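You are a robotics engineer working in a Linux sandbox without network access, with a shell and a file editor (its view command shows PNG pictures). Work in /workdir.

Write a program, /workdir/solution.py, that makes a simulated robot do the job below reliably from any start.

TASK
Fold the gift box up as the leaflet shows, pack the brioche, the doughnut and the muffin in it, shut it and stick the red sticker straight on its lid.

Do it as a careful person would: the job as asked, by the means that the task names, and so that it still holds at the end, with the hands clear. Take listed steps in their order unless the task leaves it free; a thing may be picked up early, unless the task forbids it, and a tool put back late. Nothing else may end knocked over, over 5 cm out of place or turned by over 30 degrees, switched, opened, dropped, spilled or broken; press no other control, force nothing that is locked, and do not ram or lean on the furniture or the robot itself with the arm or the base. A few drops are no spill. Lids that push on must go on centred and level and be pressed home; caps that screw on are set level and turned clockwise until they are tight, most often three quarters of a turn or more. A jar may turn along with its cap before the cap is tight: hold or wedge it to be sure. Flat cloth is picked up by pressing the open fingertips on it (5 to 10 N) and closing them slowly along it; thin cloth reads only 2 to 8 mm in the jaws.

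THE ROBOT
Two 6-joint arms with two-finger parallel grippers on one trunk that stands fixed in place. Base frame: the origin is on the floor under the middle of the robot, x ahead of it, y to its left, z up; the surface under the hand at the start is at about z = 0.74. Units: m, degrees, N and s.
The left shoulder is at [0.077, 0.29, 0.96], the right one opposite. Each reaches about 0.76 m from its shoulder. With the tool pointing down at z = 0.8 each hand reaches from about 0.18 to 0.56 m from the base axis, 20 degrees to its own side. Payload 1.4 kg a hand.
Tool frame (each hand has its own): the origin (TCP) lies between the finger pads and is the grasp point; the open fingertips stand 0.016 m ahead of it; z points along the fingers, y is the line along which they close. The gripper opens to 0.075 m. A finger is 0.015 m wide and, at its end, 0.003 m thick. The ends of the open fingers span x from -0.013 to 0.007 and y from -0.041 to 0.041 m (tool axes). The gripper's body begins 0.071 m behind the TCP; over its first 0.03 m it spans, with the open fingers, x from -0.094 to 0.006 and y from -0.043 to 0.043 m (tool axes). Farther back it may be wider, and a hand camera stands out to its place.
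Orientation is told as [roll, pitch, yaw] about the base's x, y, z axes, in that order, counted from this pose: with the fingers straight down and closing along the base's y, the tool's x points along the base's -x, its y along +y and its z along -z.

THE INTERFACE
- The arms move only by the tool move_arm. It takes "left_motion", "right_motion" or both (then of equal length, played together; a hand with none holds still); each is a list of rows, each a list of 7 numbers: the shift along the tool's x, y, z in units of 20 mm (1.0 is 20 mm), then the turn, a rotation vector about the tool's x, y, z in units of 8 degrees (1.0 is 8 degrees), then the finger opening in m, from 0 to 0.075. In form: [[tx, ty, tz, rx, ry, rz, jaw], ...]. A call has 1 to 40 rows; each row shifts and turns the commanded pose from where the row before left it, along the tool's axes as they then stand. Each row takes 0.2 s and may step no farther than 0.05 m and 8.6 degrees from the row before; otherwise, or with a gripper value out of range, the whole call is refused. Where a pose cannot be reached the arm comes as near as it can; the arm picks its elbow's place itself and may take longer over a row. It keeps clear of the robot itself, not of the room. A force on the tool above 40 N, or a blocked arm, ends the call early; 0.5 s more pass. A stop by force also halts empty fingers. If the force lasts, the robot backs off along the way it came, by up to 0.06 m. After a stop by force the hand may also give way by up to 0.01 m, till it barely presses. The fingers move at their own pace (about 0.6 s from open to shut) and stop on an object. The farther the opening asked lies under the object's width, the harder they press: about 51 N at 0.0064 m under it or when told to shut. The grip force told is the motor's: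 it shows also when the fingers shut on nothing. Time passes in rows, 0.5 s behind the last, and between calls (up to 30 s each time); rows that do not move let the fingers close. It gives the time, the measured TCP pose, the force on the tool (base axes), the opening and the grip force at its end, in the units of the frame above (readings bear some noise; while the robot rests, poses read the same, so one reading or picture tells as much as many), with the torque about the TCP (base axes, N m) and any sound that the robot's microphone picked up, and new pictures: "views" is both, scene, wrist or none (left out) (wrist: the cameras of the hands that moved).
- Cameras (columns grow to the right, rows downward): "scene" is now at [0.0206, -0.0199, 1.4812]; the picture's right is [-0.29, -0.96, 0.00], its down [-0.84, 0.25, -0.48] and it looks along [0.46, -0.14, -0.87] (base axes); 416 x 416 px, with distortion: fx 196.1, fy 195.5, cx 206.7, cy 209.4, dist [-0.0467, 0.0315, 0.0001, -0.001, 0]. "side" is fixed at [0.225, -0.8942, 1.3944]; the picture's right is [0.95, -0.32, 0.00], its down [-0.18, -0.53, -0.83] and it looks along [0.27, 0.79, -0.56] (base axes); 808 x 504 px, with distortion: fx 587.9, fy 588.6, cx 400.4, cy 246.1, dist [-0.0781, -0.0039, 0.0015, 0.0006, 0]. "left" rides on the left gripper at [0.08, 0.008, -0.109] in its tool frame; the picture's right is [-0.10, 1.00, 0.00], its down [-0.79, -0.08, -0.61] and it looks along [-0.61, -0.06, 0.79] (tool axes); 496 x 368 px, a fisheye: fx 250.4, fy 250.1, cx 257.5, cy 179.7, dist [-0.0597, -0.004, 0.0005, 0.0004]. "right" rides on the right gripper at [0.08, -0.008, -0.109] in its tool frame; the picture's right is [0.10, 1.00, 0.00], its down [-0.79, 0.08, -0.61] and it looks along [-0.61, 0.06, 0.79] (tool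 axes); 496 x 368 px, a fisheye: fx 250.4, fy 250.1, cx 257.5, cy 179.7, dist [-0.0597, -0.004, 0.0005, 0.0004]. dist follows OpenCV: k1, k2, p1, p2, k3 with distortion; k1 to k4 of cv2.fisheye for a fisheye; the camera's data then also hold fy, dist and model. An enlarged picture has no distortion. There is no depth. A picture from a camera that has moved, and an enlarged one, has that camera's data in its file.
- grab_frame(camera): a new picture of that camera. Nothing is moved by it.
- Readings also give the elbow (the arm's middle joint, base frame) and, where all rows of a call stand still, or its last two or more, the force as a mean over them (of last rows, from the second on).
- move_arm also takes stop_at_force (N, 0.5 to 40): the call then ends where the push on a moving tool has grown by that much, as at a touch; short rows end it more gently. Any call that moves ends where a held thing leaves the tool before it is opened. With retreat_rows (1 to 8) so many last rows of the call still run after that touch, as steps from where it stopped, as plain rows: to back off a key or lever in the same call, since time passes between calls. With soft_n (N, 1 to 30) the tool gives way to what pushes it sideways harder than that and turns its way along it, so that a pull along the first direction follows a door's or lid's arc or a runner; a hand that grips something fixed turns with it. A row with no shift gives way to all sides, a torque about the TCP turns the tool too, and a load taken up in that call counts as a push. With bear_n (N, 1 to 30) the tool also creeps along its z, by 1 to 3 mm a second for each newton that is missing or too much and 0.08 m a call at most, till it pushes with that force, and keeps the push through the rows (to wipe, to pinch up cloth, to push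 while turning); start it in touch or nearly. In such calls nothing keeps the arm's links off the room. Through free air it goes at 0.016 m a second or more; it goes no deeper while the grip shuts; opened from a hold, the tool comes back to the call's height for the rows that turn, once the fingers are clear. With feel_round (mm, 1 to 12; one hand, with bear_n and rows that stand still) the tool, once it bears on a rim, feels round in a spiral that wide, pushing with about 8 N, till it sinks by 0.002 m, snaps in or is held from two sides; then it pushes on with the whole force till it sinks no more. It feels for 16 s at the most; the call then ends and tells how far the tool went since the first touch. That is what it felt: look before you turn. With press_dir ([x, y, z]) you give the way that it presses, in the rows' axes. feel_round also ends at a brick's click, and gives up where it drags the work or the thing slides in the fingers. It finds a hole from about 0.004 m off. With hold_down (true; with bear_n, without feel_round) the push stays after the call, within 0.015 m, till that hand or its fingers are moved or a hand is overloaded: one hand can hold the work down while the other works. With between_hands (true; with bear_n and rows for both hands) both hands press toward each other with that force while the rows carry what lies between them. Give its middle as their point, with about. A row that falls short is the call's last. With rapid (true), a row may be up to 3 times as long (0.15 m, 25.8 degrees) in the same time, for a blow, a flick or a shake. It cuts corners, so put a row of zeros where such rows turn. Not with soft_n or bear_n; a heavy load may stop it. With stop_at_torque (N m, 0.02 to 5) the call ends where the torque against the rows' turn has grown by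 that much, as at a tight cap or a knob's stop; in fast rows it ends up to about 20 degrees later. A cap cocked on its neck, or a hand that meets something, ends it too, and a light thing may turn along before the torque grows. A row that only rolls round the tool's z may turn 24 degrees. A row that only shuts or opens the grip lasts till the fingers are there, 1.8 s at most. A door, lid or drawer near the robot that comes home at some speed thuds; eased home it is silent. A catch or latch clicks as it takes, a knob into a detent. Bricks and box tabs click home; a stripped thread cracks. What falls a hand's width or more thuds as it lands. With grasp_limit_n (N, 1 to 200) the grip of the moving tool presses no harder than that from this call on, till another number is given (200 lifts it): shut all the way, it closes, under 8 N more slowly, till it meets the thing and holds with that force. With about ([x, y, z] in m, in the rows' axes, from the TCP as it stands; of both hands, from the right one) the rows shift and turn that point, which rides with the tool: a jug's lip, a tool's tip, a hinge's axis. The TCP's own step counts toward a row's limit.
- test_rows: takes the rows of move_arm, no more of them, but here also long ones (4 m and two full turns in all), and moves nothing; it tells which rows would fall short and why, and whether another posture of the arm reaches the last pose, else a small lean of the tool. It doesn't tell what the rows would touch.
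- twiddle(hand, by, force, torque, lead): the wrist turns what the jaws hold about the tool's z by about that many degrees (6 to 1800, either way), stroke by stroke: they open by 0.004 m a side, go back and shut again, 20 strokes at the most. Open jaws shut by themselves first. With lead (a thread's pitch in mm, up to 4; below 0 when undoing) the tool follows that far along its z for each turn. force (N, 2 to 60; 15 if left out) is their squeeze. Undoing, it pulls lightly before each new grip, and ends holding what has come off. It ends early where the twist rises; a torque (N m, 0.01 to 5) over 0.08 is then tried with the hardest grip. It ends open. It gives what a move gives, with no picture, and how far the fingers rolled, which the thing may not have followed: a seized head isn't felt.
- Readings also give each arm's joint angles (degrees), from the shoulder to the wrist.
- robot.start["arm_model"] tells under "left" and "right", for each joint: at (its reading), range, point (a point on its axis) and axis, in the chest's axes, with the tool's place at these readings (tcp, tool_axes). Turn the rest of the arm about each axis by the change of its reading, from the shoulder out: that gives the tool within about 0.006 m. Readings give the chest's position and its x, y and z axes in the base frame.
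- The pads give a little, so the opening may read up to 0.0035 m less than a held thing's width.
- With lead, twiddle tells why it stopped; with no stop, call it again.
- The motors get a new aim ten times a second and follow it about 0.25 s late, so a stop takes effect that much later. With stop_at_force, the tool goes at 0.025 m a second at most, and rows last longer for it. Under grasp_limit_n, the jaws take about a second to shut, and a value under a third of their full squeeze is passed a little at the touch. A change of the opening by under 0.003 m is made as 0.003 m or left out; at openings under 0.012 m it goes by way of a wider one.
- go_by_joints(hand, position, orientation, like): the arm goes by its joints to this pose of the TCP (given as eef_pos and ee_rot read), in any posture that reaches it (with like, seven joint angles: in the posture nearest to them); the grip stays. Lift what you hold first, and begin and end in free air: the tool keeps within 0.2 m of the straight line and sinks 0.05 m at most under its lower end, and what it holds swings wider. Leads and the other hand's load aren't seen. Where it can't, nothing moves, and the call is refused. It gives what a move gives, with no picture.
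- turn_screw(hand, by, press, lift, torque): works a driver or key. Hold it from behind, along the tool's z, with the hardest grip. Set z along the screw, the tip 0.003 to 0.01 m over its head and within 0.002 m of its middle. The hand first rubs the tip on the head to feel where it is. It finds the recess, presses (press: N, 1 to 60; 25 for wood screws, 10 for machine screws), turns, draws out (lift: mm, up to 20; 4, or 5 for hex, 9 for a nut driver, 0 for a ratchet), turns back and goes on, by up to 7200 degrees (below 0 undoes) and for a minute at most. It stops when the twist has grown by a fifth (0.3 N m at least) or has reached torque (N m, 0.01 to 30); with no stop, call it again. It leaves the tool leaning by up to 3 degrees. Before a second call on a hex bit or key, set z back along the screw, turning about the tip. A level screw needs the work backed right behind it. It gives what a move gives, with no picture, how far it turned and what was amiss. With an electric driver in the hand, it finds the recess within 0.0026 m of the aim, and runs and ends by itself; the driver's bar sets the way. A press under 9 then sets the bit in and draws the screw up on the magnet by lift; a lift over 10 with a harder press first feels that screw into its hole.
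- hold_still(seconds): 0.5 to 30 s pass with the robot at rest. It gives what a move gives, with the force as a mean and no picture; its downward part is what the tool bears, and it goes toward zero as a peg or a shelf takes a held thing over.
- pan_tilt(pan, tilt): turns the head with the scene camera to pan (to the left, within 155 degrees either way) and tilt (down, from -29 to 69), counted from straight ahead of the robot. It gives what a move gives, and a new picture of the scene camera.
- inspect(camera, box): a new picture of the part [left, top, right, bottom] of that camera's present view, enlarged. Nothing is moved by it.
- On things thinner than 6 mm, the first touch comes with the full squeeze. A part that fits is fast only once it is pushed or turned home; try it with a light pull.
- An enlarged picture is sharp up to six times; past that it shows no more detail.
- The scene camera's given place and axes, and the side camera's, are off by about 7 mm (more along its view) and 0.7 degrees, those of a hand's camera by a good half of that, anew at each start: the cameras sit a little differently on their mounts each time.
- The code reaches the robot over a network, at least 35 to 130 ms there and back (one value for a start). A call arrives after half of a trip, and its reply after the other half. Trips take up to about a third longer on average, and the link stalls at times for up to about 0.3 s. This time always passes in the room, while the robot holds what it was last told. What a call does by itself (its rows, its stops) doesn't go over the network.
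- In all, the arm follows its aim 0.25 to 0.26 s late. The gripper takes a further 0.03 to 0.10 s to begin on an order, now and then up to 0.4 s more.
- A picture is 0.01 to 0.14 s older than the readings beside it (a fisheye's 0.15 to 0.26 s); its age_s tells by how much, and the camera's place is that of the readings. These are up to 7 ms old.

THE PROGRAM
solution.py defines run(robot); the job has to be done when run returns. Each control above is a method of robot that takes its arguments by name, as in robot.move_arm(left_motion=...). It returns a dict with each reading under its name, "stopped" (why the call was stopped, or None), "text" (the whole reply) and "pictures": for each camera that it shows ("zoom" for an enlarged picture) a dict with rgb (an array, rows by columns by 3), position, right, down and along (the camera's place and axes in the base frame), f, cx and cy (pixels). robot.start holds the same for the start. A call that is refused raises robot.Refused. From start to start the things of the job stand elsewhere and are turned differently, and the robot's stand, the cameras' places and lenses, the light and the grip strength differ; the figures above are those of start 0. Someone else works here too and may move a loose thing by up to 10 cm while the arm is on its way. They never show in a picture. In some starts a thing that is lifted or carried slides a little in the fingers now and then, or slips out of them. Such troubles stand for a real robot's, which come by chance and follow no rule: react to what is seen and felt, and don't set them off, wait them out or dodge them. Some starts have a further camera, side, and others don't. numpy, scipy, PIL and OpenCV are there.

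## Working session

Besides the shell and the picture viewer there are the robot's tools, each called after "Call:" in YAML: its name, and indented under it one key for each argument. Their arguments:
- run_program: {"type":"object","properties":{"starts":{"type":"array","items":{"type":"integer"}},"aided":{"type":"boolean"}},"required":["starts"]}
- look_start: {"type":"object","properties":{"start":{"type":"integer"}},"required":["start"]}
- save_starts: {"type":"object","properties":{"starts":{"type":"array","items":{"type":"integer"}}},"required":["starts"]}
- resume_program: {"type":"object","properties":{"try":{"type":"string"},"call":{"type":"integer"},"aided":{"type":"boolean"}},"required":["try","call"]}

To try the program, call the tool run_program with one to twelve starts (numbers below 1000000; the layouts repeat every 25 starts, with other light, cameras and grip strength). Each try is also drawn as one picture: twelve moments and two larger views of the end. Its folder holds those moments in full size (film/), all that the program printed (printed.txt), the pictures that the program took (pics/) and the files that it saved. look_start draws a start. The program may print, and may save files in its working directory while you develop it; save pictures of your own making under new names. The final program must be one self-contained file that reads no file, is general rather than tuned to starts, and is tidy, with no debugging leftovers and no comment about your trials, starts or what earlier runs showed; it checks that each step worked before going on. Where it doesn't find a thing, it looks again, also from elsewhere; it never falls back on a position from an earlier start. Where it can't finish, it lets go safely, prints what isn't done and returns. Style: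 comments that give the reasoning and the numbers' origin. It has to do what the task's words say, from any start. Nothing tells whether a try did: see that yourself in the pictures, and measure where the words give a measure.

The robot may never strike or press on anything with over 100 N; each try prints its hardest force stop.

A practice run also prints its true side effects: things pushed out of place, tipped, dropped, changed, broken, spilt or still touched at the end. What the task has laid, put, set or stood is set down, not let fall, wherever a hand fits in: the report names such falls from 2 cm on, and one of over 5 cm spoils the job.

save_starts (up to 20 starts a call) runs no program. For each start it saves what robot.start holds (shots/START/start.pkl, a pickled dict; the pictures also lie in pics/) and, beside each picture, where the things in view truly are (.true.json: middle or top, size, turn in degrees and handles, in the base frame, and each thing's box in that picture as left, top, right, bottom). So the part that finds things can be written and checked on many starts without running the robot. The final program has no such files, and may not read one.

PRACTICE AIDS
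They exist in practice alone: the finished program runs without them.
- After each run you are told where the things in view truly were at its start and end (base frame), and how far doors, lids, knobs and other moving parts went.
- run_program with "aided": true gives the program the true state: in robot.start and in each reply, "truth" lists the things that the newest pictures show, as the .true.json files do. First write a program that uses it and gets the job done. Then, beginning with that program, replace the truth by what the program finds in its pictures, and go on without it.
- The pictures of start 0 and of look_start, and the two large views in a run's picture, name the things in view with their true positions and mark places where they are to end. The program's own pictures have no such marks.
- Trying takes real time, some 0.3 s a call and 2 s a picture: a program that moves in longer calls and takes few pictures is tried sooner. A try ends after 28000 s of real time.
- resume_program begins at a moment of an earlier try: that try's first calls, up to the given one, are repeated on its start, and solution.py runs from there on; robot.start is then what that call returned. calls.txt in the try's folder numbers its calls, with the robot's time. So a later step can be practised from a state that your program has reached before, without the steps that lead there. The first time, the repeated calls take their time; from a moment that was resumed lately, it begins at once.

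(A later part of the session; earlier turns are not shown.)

```bash
cd /workdir && wc -l src/* && cat src/a_geometry.py src/c_hand.py
```

```text
   269 src/a_geometry.py
   384 src/b_vision.py
   235 src/c_hand.py
    63 src/c_station.py
   300 src/c_work.py
   175 src/d_move.py
   265 src/e_walls.py
   173 src/f_sides.py
   189 src/g_lid.py
   109 src/h_sticker.py
    29 src/i_job.py
  2191 total
import re
from contextlib import suppress
from itertools import product
from operator import itemgetter

import cv2
import numpy as np
from scipy.optimize import least_squares
from scipy.spatial import cKDTree
from scipy.spatial.transform import Rotation

TABLE = 0.74
# The plate under the robot's shoulders, which the robot keeps its hands off.
PLATE_FRONT, PLATE_BOTTOM, PLATE_TOP = 0.167, 0.78, 0.862
U, V, W = np.eye(3)


class Trouble(Exception):
    """A step did not go as it should; the caller looks again and retries, or gives up."""


# ---------------------------------------------------------------- geometry

def vec(*values):
    return np.array(values, float)


def unit(v):
    v = np.asarray(v, float)
    return v / np.linalg.norm(v, axis=-1, keepdims=True)


def sin(degrees):
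    return np.sin(np.radians(degrees))


def cos(degrees):
    return np.cos(np.radians(degrees))


def turn(rotvec):
    return Rotation.from_rotvec(rotvec).as_matrix()


def rotvec(R):
    return Rotation.from_matrix(R).as_rotvec()


def rot(axis, degrees):
    return turn(unit(axis) * np.radians(degrees))


def heading(R):
    return np.degrees(np.arctan2(R[1, 0], R[0, 0]))


def wrap(degrees):
    return (degrees + 180) % 360 - 180


def tool(body, jaws):
    """Tool axes for a hand whose body lies in one direction and whose jaws close along another."""
    z = -unit(body)
    y = unit(jaws - z * np.dot(jaws, z))
    return np.stack([np.cross(y, z), y, z], 1)


# ---------------------------------------------------------------- the arms

# Lengths and ranges are those of robot.start["arm_model"]; side is +1 for left, -1 for right.
UPPER_ARM, FOREARM, WRIST, ELBOW_KINK = 0.264, 0.2522, 0.074, 13.76
TCP_FROM_WRIST = vec(0.044, 0, 0.1663)
# The elbow counts as at its end 10 degrees before the arm is straight.
JOINT_RANGE = np.array([[-148, 173], [-88, 118], [24, 175], [-88, 88], [2, 178], [-118, 118]])
# N m per radian: the torque that is read, over the lag of each joint behind its command.
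JOINT_STIFFNESS = vec(80, 80, 80, 10, 10, 10)


def joints(side, p, R):
    """Joint angles for TCP poses. Where they are too far away, the elbow lacks a degree for each mm."""
    x, y, z = R[..., 0], R[..., 1], R[..., 2]
    at = p - R @ TCP_FROM_WRIST - vec(0.06, 0.3 * side, 0.96)
    swing = np.arctan2(at[..., 1], at[..., 0])
    c, s = np.cos(swing), np.sin(swing)
    dip = np.arctan2(-z[..., 2], z[..., 0] * c + z[..., 1] * s)
    out = np.hypot(at[..., 0], at[..., 1]) - 0.02 - WRIST * np.cos(dip)
    up = at[..., 2] + WRIST * np.sin(dip)
    d = np.clip(np.hypot(out, up), 0.02, UPPER_ARM + FOREARM - 1e-9)
    lift = np.arccos((UPPER_ARM**2 + d**2 - FOREARM**2) / (2 * UPPER_ARM * d))
    bend = np.arccos((d**2 - UPPER_ARM**2 - FOREARM**2) / (2 * UPPER_ARM * FOREARM))
    sideways = np.arcsin(np.clip(z[..., 1] * c - z[..., 0] * s, -1, 1))
    shoulder = np.arctan2(out, up) - lift
    elbow = bend + np.radians(ELBOW_KINK - 1000 * (np.hypot(out, up) - d))
    axis = np.stack([np.sin(dip) * c, np.sin(dip) * s, np.cos(dip)], -1)
    roll = np.arctan2(np.sum(axis * y, -1), -np.sum(axis * x, -1))
    return np.degrees(np.stack([-side * swing, shoulder, elbow, dip - shoulder - elbow + np.pi / 2,
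                                np.pi / 2 + side * sideways, -side * roll], -1))


def forward(side, q):
    """TCP positions, tool axes, and the places of elbow and wrist joints, for joint angles."""
    q1, q2, q3, q4, q5, q6 = np.moveaxis(np.asarray(q, float)[..., None], -2, 0)
    out = cos(q1) * U - side * sin(q1) * V
    across = np.cross(W, out)
    elbow = vec(0.06, 0.3 * side, 0.96) + (0.02 + UPPER_ARM * sin(q2)) * out + UPPER_ARM * cos(q2) * W
    slope, dip = q2 + q3 - ELBOW_KINK, q2 + q3 + q4 - 90
    knuckle = elbow + FOREARM * (sin(slope) * out + cos(slope) * W)
    ahead = cos(dip) * out - sin(dip) * W
    wrist = knuckle + WRIST * ahead
    z = sin(q5) * ahead - side * cos(q5) * across
    back = -sin(dip) * out - cos(dip) * W
    x = cos(q6) * back - side * sin(q6) * np.cross(z, back)
    R = np.stack([x, np.cross(z, x), z], -1)
    return wrist + R @ TCP_FROM_WRIST, R, (elbow, knuckle, wrist, back)


def jacobian(side, q):
    """Shift and turn of the TCP for a radian of each joint."""
    p, R, _ = forward(side, q[..., None, :] + np.vstack([np.zeros(6), np.degrees(1e-5) * np.eye(6)]))
    spin = np.cross(R[..., :1, :, :], R[..., 1:, :, :], axis=-2).sum(-1) / 2
    return np.swapaxes(np.concatenate([p[..., 1:, :] - p[..., :1, :], spin], -1), -1, -2) / 1e-5


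def wind_up(side, q, wrench):
    """How many degrees the command has to lead the soft joints for the hand to exert a wrench."""
    return np.degrees(np.einsum("...ij,...i->...j", jacobian(side, q), wrench) / JOINT_STIFFNESS)


def joint_margin(q):
    return np.minimum(q - JOINT_RANGE[:, 0], JOINT_RANGE[:, 1] - q).min(-1)


def within_range(side, q, p, R):
    """The posture q, or where the joints do not go so far, one that keeps the place and gives up some of the turn."""
    def miss(trial):
        place, axes, _ = forward(side, trial)
        return np.r_[(place - p) * 1000, rotvec(axes @ R.T) * 20]

    low, high = JOINT_RANGE[:, 0] + [1, 1, -4, 1, 1, 1], JOINT_RANGE[:, 1] - 1
    inside = np.clip(q, low, high)
    return q if (inside == q).all() else least_squares(miss, inside, bounds=(low - 0.01, high + 0.01), max_nfev=15).x


def hand_balls(jaw):
    """Balls (x, y, z, radius in the tool's axes) that cover fingers, body, motor and camera."""
    finger = [(1, 2, 11, 5), (-3, 3, 0, 8), (-8, 4, -16, 12), (-8, 6, -40, 14), (-34, 6, -36, 14),
              (-58, 8, -48, 14), (-82, 8, -56, 14), (-8, 8, -62, 14)]
    balls = [(x, k * (jaw * 500 + y), z, r) for x, y, z, r in finger for k in (-1, 1)]
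    balls += [(x, y, -86, 19) for x in (-10, -44, -78) for y in (-27, 0, 27)]
    balls += [(-44, 0, z, 34) for z in (-115, -140, -166)]
    balls += [(20, 0, -124, 14), (50, 0, -123, 12), (90, 0, -120, 22)]
    return np.array(balls) / 1000


def arm_balls(side, q, jaw):
    """Centres and radii of balls that cover the hand and the arm from the elbow on."""
    p, R, (elbow, knuckle, wrist, back) = forward(side, q)
    hand = hand_balls(jaw)
    centres = p[..., None, :] + np.einsum("...ij,nj->...ni", R, hand[:, :3])
    # The fifth joint's motor stands 95 mm out from the wrist.
    links = [wrist - 0.032 * back, wrist - 0.066 * back, knuckle + (wrist - knuckle) / 2]
    links += [knuckle + (elbow - knuckle) * k for k in np.linspace(0, 1, 6)]
    return np.concatenate([centres, np.stack(links, -2)], -2), np.r_[hand[:, 3], 0.036, 0.036, [0.04] * 7]


def off_plate(side, q, jaw):
    """The gap between the arm and the robot's plate, and the way from the plate across that gap."""
    centres, radii = arm_balls(side, q, jaw)
    way = centres - np.clip(centres, (-1, -0.435, PLATE_BOTTOM), (PLATE_FRONT, 0.435, PLATE_TOP))
    # The robot refuses to come nearer than 5 mm.
    gap = np.linalg.norm(way, axis=-1) - radii - 0.005
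    return gap.min(-1), np.take_along_axis(way, gap.argmin(-1)[..., None, None], -2)[..., 0, :]


# ---------------------------------------------------------------- the blank

def blank_panels():
    """Each panel's parent, hinge and outline, in mm on the flat blank: u runs from the middle of
    the base towards the lid, v to the left. The outlines were measured in enlarged pictures.
    Base and back wall both turn about the back crease, as either may be the one on the table."""
    def whole(half):
        return half + [(u, -v) for u, v in half[::-1]]

    panels = {
        "base": (None, (0, 52), whole([(-52, 115.7), (52, 115.7)])),
        "front": ("base", (0, -52), whole([(-52, 113.9), (-108.2, 113.9), (-108.2, 10.8),
                                           (-102.8, 9.5), (-99, 5.6), (-97.3, 0.5)])),
        "back": (None, (0, 52), whole([(52, 113.9), (107.8, 113.9)])),
        "lid": ("back", (0, 107.8), whole([(107.8, 108), (209.3, 108)])),
        "tuck": ("lid", (0, 209.3), whole([(209.3, 103.6), (239.2, 103.6), (245.8, 102.1),
                                           (253.3, 97.5), (258.4, 89.8), (260.2, 81)]))}
    ear = [(54.5, 113.5), (54.5, 158.7), (58, 162), (91, 162), (105, 137), (106.5, 113.5)]
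    wing = [(110.3, 107.7), (111.3, 116.3), (114.5, 123.3), (120, 131), (130.5, 141),
            (140.2, 148.2), (153.5, 155.8), (187.8, 155.8), (205.3, 107.7)]
    for side, s in SIDE_NAME.items():
        for name, parent, hinge, outline in (
                ("front_ear", "front", 113.5, [(-u, v) for u, v in ear]),
                ("back_ear", "back", 113.5, ear),
                ("outer", "base", 115.7, [(-53, 115.7), (-53, 171.8), (53, 171.8), (53, 115.7)]),
                ("top", "outer" + s, 171.8, [(-50, 171.8), (-49.8, 176.4), (49.8, 176.4), (50, 171.8)]),
                ("inner", "top" + s, 176.4, [(-49.8, 176.4), (-47, 231.8), (47, 231.8), (49.8, 176.4)]),
                ("wing", "lid", 107.7, wing)):
            panels[name + s] = (parent, (1, side * hinge), [(u, side * v) for u, v in outline])
    return panels


SIDE_NAME = {1: "_left", -1: "_right"}
PANELS = blank_panels()
HINGES = list(PANELS)


def panel_mask(outline):
    """The panel on a grid of half millimetres, 275 mm each way from the middle of the base."""
    mask = np.zeros((1100, 1100), np.uint8)
    cv2.fillPoly(mask, [np.round((np.array(outline)[:, ::-1] + 275) * 2).astype(np.int32)], 1)
    return mask.astype(bool)


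MASKS = {name: panel_mask(outline) for name, (_, _, outline) in PANELS.items()}
SURFACE = {name: (np.argwhere(mask[::12, ::12, None]) * 6 - vec(275, 275, 0)) / 1000
           for name, mask in MASKS.items()}


def panel_frames(angles):
    """For each panel, the turn and shift that take it from the flat blank to the folded box."""
    frames = {}
    for name in HINGES:
        parent, (axis, at), _ = PANELS[name]
        angle = angles.get(name, 0) * np.sign(at)
        R = np.eye(3)
        R[axis, axis] = R[2, 2] = cos(angle)
        R[2, axis], R[axis, 2] = sin(angle), -sin(angle)
        pivot = np.eye(3)[axis] * at / 1000
        parent_R, parent_t = frames.get(parent, (np.eye(3), 0.00075 * W))
        frames[name] = (parent_R @ R, parent_t + parent_R @ (pivot - R @ pivot))
    return frames


class Box:
    """Where the box stands (R, p) and how far each hinge is folded."""

    def __init__(self, R, p, angles=()):
        self.R, self.p = R, p
        self.angles = {**dict.fromkeys(HINGES, 0.0), **dict(angles)}

    def world(self, mm):
        return self.p + np.asarray(mm) @ self.R.T / 1000

    def local(self, p):
        return (p - self.p) @ self.R * 1000

    def on(self, panel, u, v, lift=0, **angles):
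        """Where a point of the flat blank is now, in mm in the box's axes."""
        R, t = panel_frames({**self.angles, **angles})[panel]
        return R @ vec(u, v, lift) + t * 1000

    def folded(self, angles):
        """The box with other angles. The rest of a side flap is taken to be as it stays with that outer
        wall: flat, curled up and sprung half open, or locked."""
        angles = dict(angles)
        for s in SIDE_NAME.values():
            if (outer := angles.get("outer" + s)) is not None:
                angles["top" + s], angles["inner" + s] = (90, 90) if outer > 76 else (48, 62) if outer > 35 else (0, 0)
        return Box(self.R, self.p, {**self.angles, **angles})

    def surface(self):
        frames = panel_frames(self.angles)
        points = np.vstack([SURFACE[name] @ R.T + t for name, (R, t) in frames.items()])
        return self.world(points * 1000)


# ---------------------------------------------------------------- moving a hand

class Aim:
    """A true pose of the TCP, the opening, and the force and torque that the hand is to exert."""

    def __init__(self, p, R, jaw, wrench=np.zeros(6)):
        self.p, self.R, self.jaw, self.wrench = p, R, jaw, wrench

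    def moved(self, shift):
        return Aim(self.p + shift, self.R, self.jaw)

    def backed(self, distance):
        return self.moved(-distance * self.R[:, 2])

    def pushing(self, force):
        return Aim(self.p, self.R, self.jaw, np.r_[force, 0, 0, 0])

    def carried(self, box, moved_box):
        """The same hold on a box that has moved."""
        R = moved_box.R @ box.R.T
        return Aim(moved_box.p + R @ (self.p - box.p), R @ self.R, self.jaw)

    def opened(self, jaw):
        return Aim(self.p, self.R, jaw, self.wrench)


def fingertip(jaw, finger):
    """The end of the +y or -y finger's inner face (0: midway), in the tool's axes."""
    return vec(0.001, finger * jaw / 2, 0.016)


def aim(box, tip, R, jaw, finger=0, push=(0, 0, 0), at=None):
    """The aim that puts a fingertip at tip and pushes there (or at another point). Places and the
    opening are in mm, the push in N, all in the box's axes."""
    R, force = box.R @ R, box.R @ np.asarray(push, float)
    p = box.world(tip) - R @ fingertip(jaw / 1000, finger)
    lever = box.world(tip if at is None else at) - p
    return Aim(p, R, jaw / 1000, np.r_[force, np.cross(lever, force)])


def between(p0, R0, p1, R1, step, degrees):
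    """Evenly spaced poses from the first (left out) to the second."""
    swing = rotvec(R0.T @ R1)
    count = int(max(np.linalg.norm(p1 - p0) / step, np.degrees(np.linalg.norm(swing)) / degrees)) + 1
    return [(p0 + (p1 - p0) * k, R0 @ turn(swing * k)) for k in np.arange(1, count + 1) / count]


class Hand:
    """One arm. It makes up for the soft joints and for the gap between reading and truth."""

    def __init__(self, job, side):
        self.job, self.side = job, side
        self.name = SIDE_NAME[side][1:]
        self.command = self.reading()
        self.jaw = float(np.clip(self.width(), 0, 0.075))
        self.limit = 200
        self.lag = np.zeros(6)
        # What the camera has shown of the reading's error: six joint offsets, then a shift and turn.
        self.error = np.zeros(12)
        self.doubt = np.diag(np.r_[[0.02] * 3, [0.03] * 3, [0.01] * 3, [0.012] * 3]**2)
        self.mount, self.calibrated, self.holding = (np.eye(3), np.zeros(3)), False, False
        self.goal = Aim(*self.pose(), self.jaw)

    def value(self, key):
        return self.job.state[f"{self.name}_{key}"]

    def reading(self):
        R = Rotation.from_euler("xyz", self.value("ee_rot"), degrees=True).as_matrix()
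        return vec(*self.value("eef_pos")), R @ np.diag([-1, 1, -1])

    def q(self):
        return np.delete(self.value("joint angles"), 2)

    def width(self):
        return self.value("gripper_width")

    def force(self):
        return vec(*self.value("contact_force"))

    def error_map(self, q):
        return np.hstack([jacobian(self.side, q), np.eye(6)])

    def pose(self):
        p, R = self.reading()
        twist = self.error_map(self.q()) @ self.error
        return p + twist[:3], turn(twist[3:]) @ R

    def tip(self, finger=0):
        """Where a fingertip is, in mm in the box's axes."""
        p, R = self.pose()
        return self.job.box.local(p + R @ fingertip(self.width(), finger))

    def readings(self, p, R):
        """The joint readings at which the tool is truly at these poses."""
        twist = jacobian(self.side, joints(self.side, p, R)) @ self.error[:6] + self.error[6:]
        return joints(self.side, p - twist[..., :3], turn(-twist[..., 3:]) @ R)

    def joints_for(self, p, R):
        q = self.readings(p, R)
        if joint_margin(q) < -18:
            raise Trouble(f"the {self.name} hand cannot reach")
        twist = self.error_map(q) @ self.error
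        return within_range(self.side, q, p - twist[:3], turn(-twist[3:]) @ R)

    def ease(self, p, R, jaw, room, wrench=None):
        """The margin, in degrees, with which the hand takes poses. A millimetre of room counts as a
        degree, and the joints' ends count as 4 degrees farther, as so much of a turn is not missed."""
        q = joints(self.side, p, R)
        margin = joint_margin(q)
        near = margin > -15
        if near.any():
            read = self.readings(p[near], R[near])
            gap = np.minimum(room.clearance(self.side, q[near], jaw), off_plate(self.side, read, jaw)[0])
            if wrench is not None:
                # A command that would meet the plate is refused, even if the hand never gets there.
                gap = np.minimum(gap, off_plate(self.side, read + wind_up(self.side, read, wrench[near]), jaw)[0] + 0.008)
            margin[near] = np.minimum(joint_margin(read) + 4, gap * 1000)
        return margin

    def ease_of(self, goals, room):
        p, R = np.array([goal.p for goal in goals]), np.array([goal.R for goal in goals])
        return self.ease(p, R, max(goal.jaw for goal in goals), room)

    def allowed(self, q):
        """The pose for a posture, held back from the joints' ends and from the plate."""
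        q = np.clip(q, JOINT_RANGE[:, 0] + [1, 1, -6, 1, 1, 1], JOINT_RANGE[:, 1] - 1)
        p, R, _ = forward(self.side, q)
        gap, way = off_plate(self.side, q, max(self.jaw, self.width()))
        return p + np.clip(0.001 - gap, 0, 0.015) * unit(way + 1e-9 * U), R

    def rows_to(self, goal, step, degrees):
        """The rows from the present command to a goal, in a straight line as far as the joints allow."""
        q, poses = self.joints_for(goal.p, goal.R), [self.command]
        for pose in between(*self.command, *self.allowed(q + wind_up(self.side, q, goal.wrench) + self.lag), step, degrees):
            poses += between(*poses[-1], *self.allowed(joints(self.side, *pose)), 0.049, 8.5)
        openings = np.linspace(self.jaw, goal.jaw, len(poses))[1:]
        self.command, self.jaw, self.goal = poses[-1], goal.jaw, goal
        return [[*(p1 - p) @ R / 0.02, *np.degrees(rotvec(R.T @ R1)) / 8, opening]
                for (p, R), (p1, R1), opening in zip(poses, poses[1:], openings)]

    def move(self, *goals, **manner):
        self.job.move({self: goals}, **manner)

    def restart(self):
        """After a call that ended early, the next rows count from where the hand is."""
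        self.command, self.lag = self.reading(), np.zeros(6)
        self.goal = Aim(*self.pose(), self.jaw)

    def grip(self, jaw, limit=200):
        """Moves the fingers alone and waits for them; the opening is in mm."""
        goal, self.limit, self.jaw = self.goal.opened(jaw / 1000), limit, jaw / 1000
        if self.job.send({self: [[0] * 6 + [self.jaw]]}) is not None:
            self.move(goal)
        self.goal = goal
        return self.width() * 1000

    def catch_up(self, held=(), most=1.5):
        """Adds to the coming commands what friction or a load keeps the joints from doing, up to
        so many degrees. What lies along a held direction is left alone. Returns the miss."""
        p = self.pose()[0]
        miss = self.goal.p - p
        for direction in held:
            miss = miss - direction * (direction @ miss)
        self.lag = np.clip(self.lag + self.joints_for(p + miss, self.goal.R) - self.q(), -most, most)
        return np.linalg.norm(miss)

    def settle(self, held=(), most=1.5, tolerance=0.0015, rounds=3):
        for _ in range(rounds):
            if self.catch_up(held, most) < tolerance:
                break
            self.move(self.goal)

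    def travel(self, goal):
        """Goes by the joints to a goal in free air, by a detour where something is in the way."""
        self.lag = np.zeros(6)
        start, end = joints(self.side, *self.pose()), joints(self.side, goal.p, goal.R)
        if joint_margin(end) < -18:
            raise Trouble(f"the {self.name} hand cannot reach")
        room, jaw = self.job.room(self), max(self.jaw, goal.jaw)

        def path(*stops):
            legs = []
            for a, b in zip(stops, stops[1:]):
                legs.append(np.linspace(a, b, int(np.abs(b - a).max() / 4) + 2)[1:])
            return np.vstack(legs)

        def risk(q):
            # Whatever is nearer than 25 mm counts, the more the nearer.
            gap = np.minimum(room.clearance(self.side, q, jaw, TABLE), off_plate(self.side, q, jaw)[0])
            return np.sum(np.maximum(0.025 - gap, 0)**2) * 1e4 + 30 * np.sum(gap < 0.002)

        def vias(q):
            p, R, _ = forward(self.side, q)
            shifts = [vec(x, self.side * y, z) for x in (0, -0.07) for y in (0, 0.08) for z in (0, 0.05, 0.11)]
            postures = [joints(self.side, p + shift, R) for shift in (*shifts, -0.04 * R[:, 2], -0.08 * R[:, 2])]
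            return [posture for posture in postures if joint_margin(posture) > -5]

        best = path(start, end)
        cost = risk(best) + 0.05 * len(best)
        if risk(best) > 0.3:
            for a, b in product(vias(start), vias(end)):
                detour = path(start, a, b, end)
                if 0.05 * len(detour) < cost and (total := risk(detour) + 0.05 * len(detour)) < cost:
                    best, cost = detour, total
        # Rows are thinned out to the longest that the robot takes, with some reserve.
        goals, last = [], self.pose()
        for p, R in zip(*forward(self.side, best)[:2]):
            if np.linalg.norm(p - last[0]) > 0.025 or np.linalg.norm(rotvec(last[1].T @ R)) > 0.07:
                goals.append(Aim(p, R, goal.jaw))
                last = p, R
        self.move(*goals, goal, step=0.048, degrees=8.4)
        # Rows are steps, so one that was lost would spoil all later moves; in free air that shows.
        p, R = self.reading()
        if np.linalg.norm(p - self.command[0]) > 0.02 or np.linalg.norm(rotvec(R.T @ self.command[1])) > 0.09:
            self.job.note(f"HEAL {(p - self.command[0]) * 1000} {np.degrees(rotvec(R.T @ self.command[1]))}")
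            self.restart()
            self.move(goal)


class Room:
    """What a hand must keep clear of: points on things, and the balls of the other arm."""

    def __init__(self, points, balls=None):
        self.tree, self.balls = cKDTree(points), balls

    def clearance(self, side, q, jaw, floor=0):
        centres, radii = arm_balls(side, q, jaw)
        gap = np.minimum(self.tree.query(centres, distance_upper_bound=0.08)[0], centres[..., 2] - floor)
        if self.balls is not None:
            others, sizes = self.balls
            apart = np.linalg.norm(centres[..., None, :] - others, axis=-1) - sizes
            gap = np.minimum(gap, apart.min(-1))
        return (gap - radii).min(-1)
```

```bash
cd /workdir && cat src/c_station.py src/c_work.py
```

```text
# ---------------------------------------------------------------- where on the table to work

ORIGIN = Box(np.eye(3), vec(0, 0, TABLE))


def footprint(shape):
    """Some points of a box that stands at the origin, in m from there."""
    Rs, ts = placed_frames(shape)
    edges = np.einsum("nij,nj->ni", Rs[OWNER], EDGE_AT) + ts[OWNER]
    return np.vstack([edges[::5], shape.surface()[::23]]) - ORIGIN.p


def find_station(box, shape, aims, hands, things, edge):
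    """The place for the box, not far from where it is, at which the hands reach all the aims with
    ease, its shape is clear of things, and the table is under it. Shape and aims are those for a
    box at the origin. Returns the place and its cost."""
    x, y, angle = np.mgrid[0.27:0.53:0.012, -0.2:0.201:0.02, -75:76:7.5].reshape(3, -1)
    R = np.concatenate([turn(np.outer(np.radians(angle), W)), box.R[None]])
    p = np.vstack([np.c_[x, y, x * 0 + TABLE], box.p])
    # While the front wall lies flat, a fingertip stands on the table before it.
    front = -0.12 if max(abs(shape.angles[name]) for name in ("front", "back", "base")) < 20 else -0.06
    corners = p[:, None] + np.einsum("nij,kj->nki", R, [(u, k * v, 0) for u, v in ((-0.06, 0.1), (front, 0.04)) for k in (1, -1)])
    overhang = np.maximum(edge - corners[..., 0].min(1), 0)
    margin, room = np.where(overhang < 0.05, 18.0, -99), Room(things)
    for side, goal in aims:
        good = margin > -8
        wrench = np.hstack([R[good] @ goal.wrench[:3], R[good] @ goal.wrench[3:]]) if goal.wrench.any() else None
        ease = hands[side].ease(p[good] + R[good] @ (goal.p - ORIGIN.p), R[good] @ goal.R, goal.jaw, room, wrench)
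        margin[good] = np.minimum(margin[good], ease)
    R, p, margin, overhang = (a[margin > -8] for a in (R, p, margin, overhang))
    if not len(p):
        return box, np.inf
    points = p[:, None] + np.einsum("nij,kj->nki", R, footprint(shape))
    gap = cKDTree(things[:, :2]).query(points[..., :2], distance_upper_bound=0.03)[0].min(1)
    way = np.linalg.norm(p - box.p, axis=1) + 0.15 * np.linalg.norm(rotvec(R @ box.R.T), axis=1)
    cost = (18 - margin)**2 / 20 + (np.maximum(0.03 - gap, 0) * 1000)**2 / 30 + overhang * 400 + way * 15 + 4 * (way > 1e-6)
    best = np.argmin(cost)
    return Box(R[best], p[best], box.angles), cost[best]


def same_place(a, b):
    return np.allclose(a.p, b.p) and np.allclose(a.R, b.R)


def route(box, target, shape, things):
    """Places from the box to the target. It turns about its middle, on a bow that keeps it clear of things."""
    points = footprint(shape)
    middle = points.mean(0) * (1, 1, 0)
    start = box.p + box.R @ middle, box.R
    p, R = (np.array(column) for column in zip(start, *between(*start, target.p + target.R @ middle, target.R, 0.014, 4)))
    p = p - R @ middle
    swept, bow = p[:, None] + np.einsum("nij,kj->nki", R, points), np.sin(np.linspace(0, np.pi, len(p)))[:, None]
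    tree = cKDTree(things[:, :2])

    def cost(offset):
        gap = tree.query((swept + (bow * offset)[:, None])[..., :2], distance_upper_bound=0.02)[0].min(1)
        return np.sum(np.maximum(0.02 - gap, 0)**2) * 1e4 + 30 * np.linalg.norm(offset)

    steps = np.arange(-0.06, 0.061, 0.02)
    offset = min((vec(x, y, 0) for x in steps for y in steps), key=cost)
    return [Box(axes, place, box.angles) for axes, place in zip(R, p + bow * offset)]


# ---------------------------------------------------------------- the robot as a whole

class Worker:
    """Moves the hands, looks, and keeps what is known of the table."""

    def __init__(self, robot):
        self.robot, self.state = robot, robot.start
        self.hands = {side: Hand(self, side) for side in (1, -1)}
        self.clicks = self.jolts = 0
        self.head_mount = np.eye(3), np.zeros(3)
        self.wide = self.box = self.sticker = self.edge = self.left_edge = None
        self.fixed = np.zeros((0, 3))
        # The places of the pastries that stand on the table, and the v of those in the box.
        self.pastries, self.packed = {}, {}

    def call(self, name, **arguments):
        try:
            reply = getattr(self.robot, name)(**arguments)
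        except self.robot.Refused as why:
            raise Trouble(f"the robot refused {name}: {why}") from None
        if "left_eef_pos" in reply:
            self.state = reply
        self.clicks += "".join(re.findall(r"heard: (.*)", reply["text"])).count("click")
        return reply

    def wait(self, seconds):
        self.call("hold_still", seconds=seconds)

    def move(self, goals, step=0.03, degrees=7.5, grip=None):
        """Takes one hand or both through their goals, in step. grip limits the squeeze."""
        before = {hand: (hand.command, hand.jaw, hand.goal) for hand in goals}
        rows, ends = {hand: [] for hand in goals}, []
        try:
            for stage in zip(*goals.values()):
                for hand, goal in zip(goals, stage):
                    rows[hand] += hand.rows_to(goal, step, degrees)
                ends.append(max(map(len, rows.values())))
                for hand in goals:
                    rows[hand] += [[0] * 6 + [hand.jaw]] * (ends[-1] - len(rows[hand]))
        except Trouble:
            for hand in goals:
                hand.command, hand.jaw, hand.goal = before[hand]
            raise
        for hand in goals:
            hand.limit = grip or hand.limit
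        for start in range(0, ends[-1], 40):
            row = self.send({hand: rows[hand][start:start + 40] for hand in goals})
            if row is not None:
                stage = np.searchsorted(ends, start + row, "right")
                return self.move({hand: path[stage:] for hand, path in goals.items()}, step, degrees)

    def send(self, rows):
        """Plays rows. Returns the row from which they have to be played again, if any."""
        motions = {hand.name + "_motion": np.array(part).tolist() for hand, part in rows.items()}
        reply = self.call("move_arm", grasp_limit_n=max(hand.limit for hand in rows), **motions)
        why = reply["stopped"] or "".join(re.findall(r".*out of reach.*", reply["text"]))
        if not why:
            self.jolts = 0
            return None
        row = int((re.findall(r"row (\d+)", why) or [1])[0]) - 1
        for hand, part in rows.items():
            hand.jaw = part[row][6]
            hand.restart()
        # A panel that slides between the fingers, a jolt to the holding hand, or a small shortfall do no harm.
        self.jolts += 1
        short = [(float(m), float(degrees)) for m, degrees in re.findall(r"short by ([\d.]+) m and ([\d.]+) deg", why)]
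        harmless = "left the tool" in why or not any(f"{hand.name} hand" in why for hand in rows)
        harmless |= bool(short) and all(m < 0.008 and degrees < 6 for m, degrees in short)
        # A stop takes the push off a hand that stood still, too.
        idle = {hand: hand.goal for hand in self.hands.values() if hand not in rows and reply["stopped"]}
        for hand in idle:
            hand.restart()
        if self.jolts > 6 or not harmless:
            raise Trouble(f"an arm stopped: {why}")
        for hand, goal in idle.items():
            hand.move(goal)
        return row

    def obstacles(self):
        ring = [(0.03 * cos(angle), 0.03 * sin(angle), z) for angle in range(0, 360, 45) for z in (-0.015, 0.015)]
        return np.vstack([self.fixed, *(place + ring for place in self.pastries.values())])

    def room(self, hand):
        other = self.hands[-hand.side]
        centres, radii = arm_balls(other.side, other.q(), other.jaw)
        points = self.obstacles() if self.box is None else np.vstack([self.box.surface(), self.obstacles()])
        # The robot refuses to bring its arms within some 15 mm of each other.
        return Room(points, (centres, radii + 0.015))

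    def park(self, hand, y=0.42):
        """Takes a hand out of the other's way, and out of the head camera's."""
        goal = Aim(vec(0.28, y * hand.side, 0.98), tool(W - 0.3 * U, V), hand.jaw)
        if np.linalg.norm(hand.goal.p - goal.p) > 0.02:
            hand.travel(goal)

    def release(self):
        """Stops pushing, lets go, and takes both hands clear."""
        for hand in self.hands.values():
            hand.lag, hand.holding = np.zeros(6), False
            with suppress(Trouble):
                hand.move(Aim(*hand.pose(), hand.jaw))
                if hand.pose()[0][2] < 0.94:
                    hand.grip(min(75, hand.width() * 1000 + 22))
                    hand.move(hand.goal.backed(0.03), step=0.01)
            with suppress(Trouble):
                hand.move(hand.goal.moved(0.03 * W), step=0.015)
        for hand in self.hands.values():
            with suppress(Trouble):
                self.park(hand)

    def balls(self):
        """Both arms as balls, to tell what they hide."""
        arms = [arm_balls(side, joints(side, *hand.pose()), hand.width()) for side, hand in self.hands.items()]
        return np.vstack([centres for centres, _ in arms]), np.hstack([radii for _, radii in arms])

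    def tool_view(self, hand, crop=None):
        """A picture of the hand's camera, in the tool's axes."""
        if crop is None:
            view = View(self.call("grab_frame", camera=hand.name)["pictures"][hand.name])
        else:
            view = View(self.call("inspect", camera=hand.name, box=[int(n) for n in crop])["pictures"]["zoom"])
        p, R = hand.reading()
        return view.move(R.T, -R.T @ p)

    def hand_view(self, hand):
        p, R = hand.pose()
        return self.tool_view(hand).move(*hand.mount).move(R, p)

    def head_view(self, centre, half):
        """An enlarged picture of the head camera, which shows so many m round a place."""
        size = np.clip(half * self.wide.focal[0] / np.linalg.norm(centre - self.wide.p), 35, 200)
        middle = np.clip(self.wide.project(centre), size, len(self.wide.rgb) - 1 - size)
        crop = [int(n) for n in (*middle - size, *middle + size)]
        return View(self.call("inspect", camera="scene", box=crop)["pictures"]["zoom"]).move(*self.head_mount)

    def calibrate(self, hand):
        """Finds from the open fingertips, dark over the bright card, how the camera sits on the hand."""
        # The corner of each fingertip that stands out in the picture, in the tool's axes.
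        tips = np.array([(0.0055, k * (hand.width() / 2 + 0.0015), 0.016) for k in (-1, 1)])
        column, row = self.tool_view(hand).project(tips.mean(0))
        view = self.tool_view(hand, (column - 100, row - 74, column + 100, row + 74))
        grey = cv2.GaussianBlur(view.rgb.max(2).astype(np.float32), (0, 0), 0.8)
        size, found = int(0.016 * view.focal[0] / 0.15), []
        for column, row in np.round(view.project(tips)).astype(int):
            left, top = max(0, column - size), max(0, row - size)
            patch = grey[top:row + int(1.5 * size), left:column + size]
            bright, dark = np.percentile(patch[:size // 3], 30), np.percentile(patch[-size // 2:], 15)
            finger = (patch < min((bright + dark) / 2, 1.5 * dark + 15)).astype(np.uint8)
            count, labels, stats, _ = cv2.connectedComponentsWithStats(finger)
            if count < 2:
                return
            rows, columns = np.nonzero(labels == 1 + np.argmax(stats[1:, 4]))
            found.append((left + columns[rows < rows.min() + size / 14].mean(), top + rows.min() - 0.5))
        rays, gap = view.rays(found), tips[1] - tips[0]
        normal = unit(np.cross(*rays))
        seen_gap = unit(gap - normal * (gap @ normal)) * np.linalg.norm(gap)
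        depth = np.linalg.lstsq(np.c_[-rays[0], rays[1]], seen_gap, rcond=None)[0][0]
        R = turn(np.cross(unit(seen_gap), unit(gap)))
        place = tips[0] - R @ (depth * rays[0])
        self.note(f"mount {hand.name} {(place - view.p) * 1000} {np.degrees(rotvec(R))}")
        if np.linalg.norm(place - view.p) < 0.018:
            hand.mount, hand.calibrated = (R, place - R @ view.p), True

    def calibrate_hands(self):
        """Calibrates each hand's camera that still needs it, if the hand reaches over the flat blank."""
        for side, hand in self.hands.items():
            goals = []
            for u, v, yaw in product((10, 50, 90), (-25, 0, 25), np.arange(-60, 31, 15) * side):
                R = rot(W, yaw) @ tool(W - 0.2 * U, V)
                # The camera looks past the fingertips at a spot that lies this far beyond them.
                goals.append(Aim(self.box.world((u, v, 90)) - rot(W, yaw) @ vec(0.07, 0, 0), R, 0.075))
            margins = hand.ease_of(goals, Room(self.obstacles()))
            if not hand.calibrated and margins.max() > 8:
                self.park(self.hands[-side])
                hand.travel(goals[np.argmax(margins)])
                self.calibrate(hand)
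                self.look(hand)

    def look(self, hand, **ranges):
        """Corrects where the hand is thought to be, and some hinges, by a picture of the box."""
        view, H = self.hand_view(hand), hand.error_map(hand.q())
        # Friction leaves the arm somewhere else after each move, and the light box is easily nudged.
        doubt = hand.doubt + np.diag(np.r_[[0] * 6, [0.004] * 3, [0.01] * 3]**2)
        before = H @ doubt @ H.T
        box, twist, after, share = match_box(view, self.box, self.balls(), hand.pose()[0], before, ranges)
        self.note_look(hand, view, box, twist, after, share, ranges)
        if share < 0.4 or np.linalg.norm(twist[:3]) > 2.5 * np.sqrt(np.trace(before[:3, :3])):
            # Either the box has been moved, which the head camera will show, or the hand is farther off than thought.
            hand.doubt = doubt
            raise Trouble(f"the {hand.name} camera does not find the box in its place")
        gain = doubt @ H.T @ np.linalg.inv(before)
        hand.error = hand.error - gain @ twist
        hand.doubt = doubt - gain @ (before - after[:6, :6]) @ gain.T
        self.box.angles.update({name: box.angles[name] for name in ranges})

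    def approach(self, hand, goal, short=0.03, **ranges):
        """Travels to just short of the goal, and checks there where the hand truly is."""
        hand.travel(goal.backed(short))
        self.look(hand, **ranges)

    def glance(self, margin=0.05, search=False, **ranges):
        """Finds the box, and some hinges, with the head camera. Tells whether that worked."""
        surface = self.box.surface()
        centre = (surface.min(0) + surface.max(0)) / 2
        view, balls = self.head_view(centre, np.abs(surface - centre).max() + margin), self.balls()
        guesses = [self.box]
        if search:
            changes = [{}] + [{name: angle} for name, span in ranges.items() for angle in np.linspace(*span, 4)]
            guesses = search_box(view, list(map(self.box.folded, changes)), balls, range(-70, 71, 5), 0.18)[:4]
        doubt = np.diag(vec(0.012, 0.012, 0.001, 0.004, 0.004, 0.06)**2)
        for guess in guesses:
            box, _, after, share = match_box(view, guess, balls, guess.p, doubt, ranges)
            self.note_survey(view, box, after, share, ranges)
            if share > 0.65 and (np.sqrt(np.diag(after)[[0, 1, 5]]) < (0.0012, 0.0012, 0.008)).all():
                angles = self.box.folded({name: box.angles[name] for name in ranges}).angles
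                # The fit may have the box a little above or below the table, along the line of sight.
                place = view.p + (box.p - view.p) * (TABLE - view.p[2]) / (box.p[2] - view.p[2])
                self.box = Box(rot(W, heading(box.R)), place, angles)
                return True
        return False

    def survey(self, **ranges):
        """Glances at the box; if need be, again with the free hands out of the way, and then all round."""
        if self.glance(**ranges):
            return
        for hand in self.hands.values():
            if not hand.holding:
                self.park(hand)
        if not self.glance(0.1, **ranges) and not self.glance(0.15, True, **ranges):
            raise Trouble("the head camera does not find the box")

    def find_blank(self):
        """The first sight of the blank. As it lies flat on the table, it also shows how the camera sits."""
        self.head_mount, balls = (np.eye(3), np.zeros(3)), self.balls()
        middle = Box(np.eye(3), vec(0.4, 0, TABLE))
        box = search_box(self.head_view(middle.p, 0.55), [middle], balls, range(-180, 180, 6), 0.3)[0]
        view = self.head_view(box.world((50, 0, 0)), 0.3)
        box, _, _, share = match_box(view, box, balls, view.p, np.diag(vec(0.02, 0.02, 0.009, 0.01, 0.01, 0.08)**2), {})
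        if share < 0.6:
            raise Trouble("the head camera does not find the blank")
        R = turn(np.cross(box.R[:, 2], W))
        place = view.p + R @ (box.p - view.p)
        self.head_mount = R, view.p - R @ view.p + (TABLE - place[2]) * W
        self.box = Box(rot(W, heading(R @ box.R)), vec(*place[:2], TABLE))

    def find_pastries(self):
        for hand in self.hands.values():
            if not hand.holding:
                self.park(hand)
        self.pastries, self.packed = {}, {}
        centre = vec(self.edge + 0.2, self.left_edge - 0.3, TABLE + 0.024)
        for half in (0.33, 0.55):
            view = self.head_view(centre, half)
            for name in PASTRIES.keys() - self.pastries.keys() - self.packed.keys():
                place, score = find_pastry(view, name, centre, half)
                u, v, _ = self.box.local(place)
                self.note_pastry(view, name, place, score)
                if score > 0.4 and self.box.angles["back"] > 60 and abs(u) < 50 and abs(v) < 110:
                    self.packed[name] = v
                elif score > 0.4:
                    self.pastries[name] = place
            if len(self.pastries) + len(self.packed) == len(PASTRIES):
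                return

    def find_sticker(self):
        """The sticker lies level on its feeder, 75 mm above the table. The right arm may hide it."""
        centre = vec(0.4, -0.38, TABLE + 0.075)
        self.park(self.hands[1])
        for y in (0.42, 0.05, 0.56):
            self.park(self.hands[-1], y)
            frame = search_sticker(self.head_view(centre, 0.25), centre, 0.3)
            if frame is not None:
                frame, share = fit_sticker(self.head_view(frame.p, 0.1), frame, self.balls(), (0.005, 0.005, 0.002), (1, 1, 4))
                if share > 0.7 and not hidden(self.wide.p, frame.world(sticker_outline()[0]), self.balls()).any():
                    self.sticker = Box(rot(W, heading(frame.R)), frame.p)
                    return
        raise Trouble("the head camera does not find the sticker")

    def get_bearings(self):
        self.wide = View(self.call("pan_tilt", pan=0, tilt=64)["pictures"]["scene"])
        for hand in self.hands.values():
            self.park(hand)
        self.find_blank()
        whole = lambda: (self.head_view(vec(0.48, -0.05, TABLE), 0.9), self.balls())
        sights = [whole()]
        self.edge, self.left_edge, leaflets = map_table(sights[0][0])
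        self.fixed = leaflets
        self.find_pastries()
        if len(self.pastries) < len(PASTRIES):
            raise Trouble("the head camera does not find all the pastries")
        self.find_sticker()
        self.park(self.hands[-1], 0.05)
        sights.append(whole())
        # The feeder reaches 110 mm beyond the sticker.
        feeder = self.sticker.world(np.mgrid[-35:111:14.5, -60:61:15, -75:1:25].reshape(3, -1).T)
        self.fixed = np.vstack([leaflets, feeder, map_clutter(sights, self.sticker, self.edge)])
        self.note_map(sights)
        self.calibrate_hands()
```

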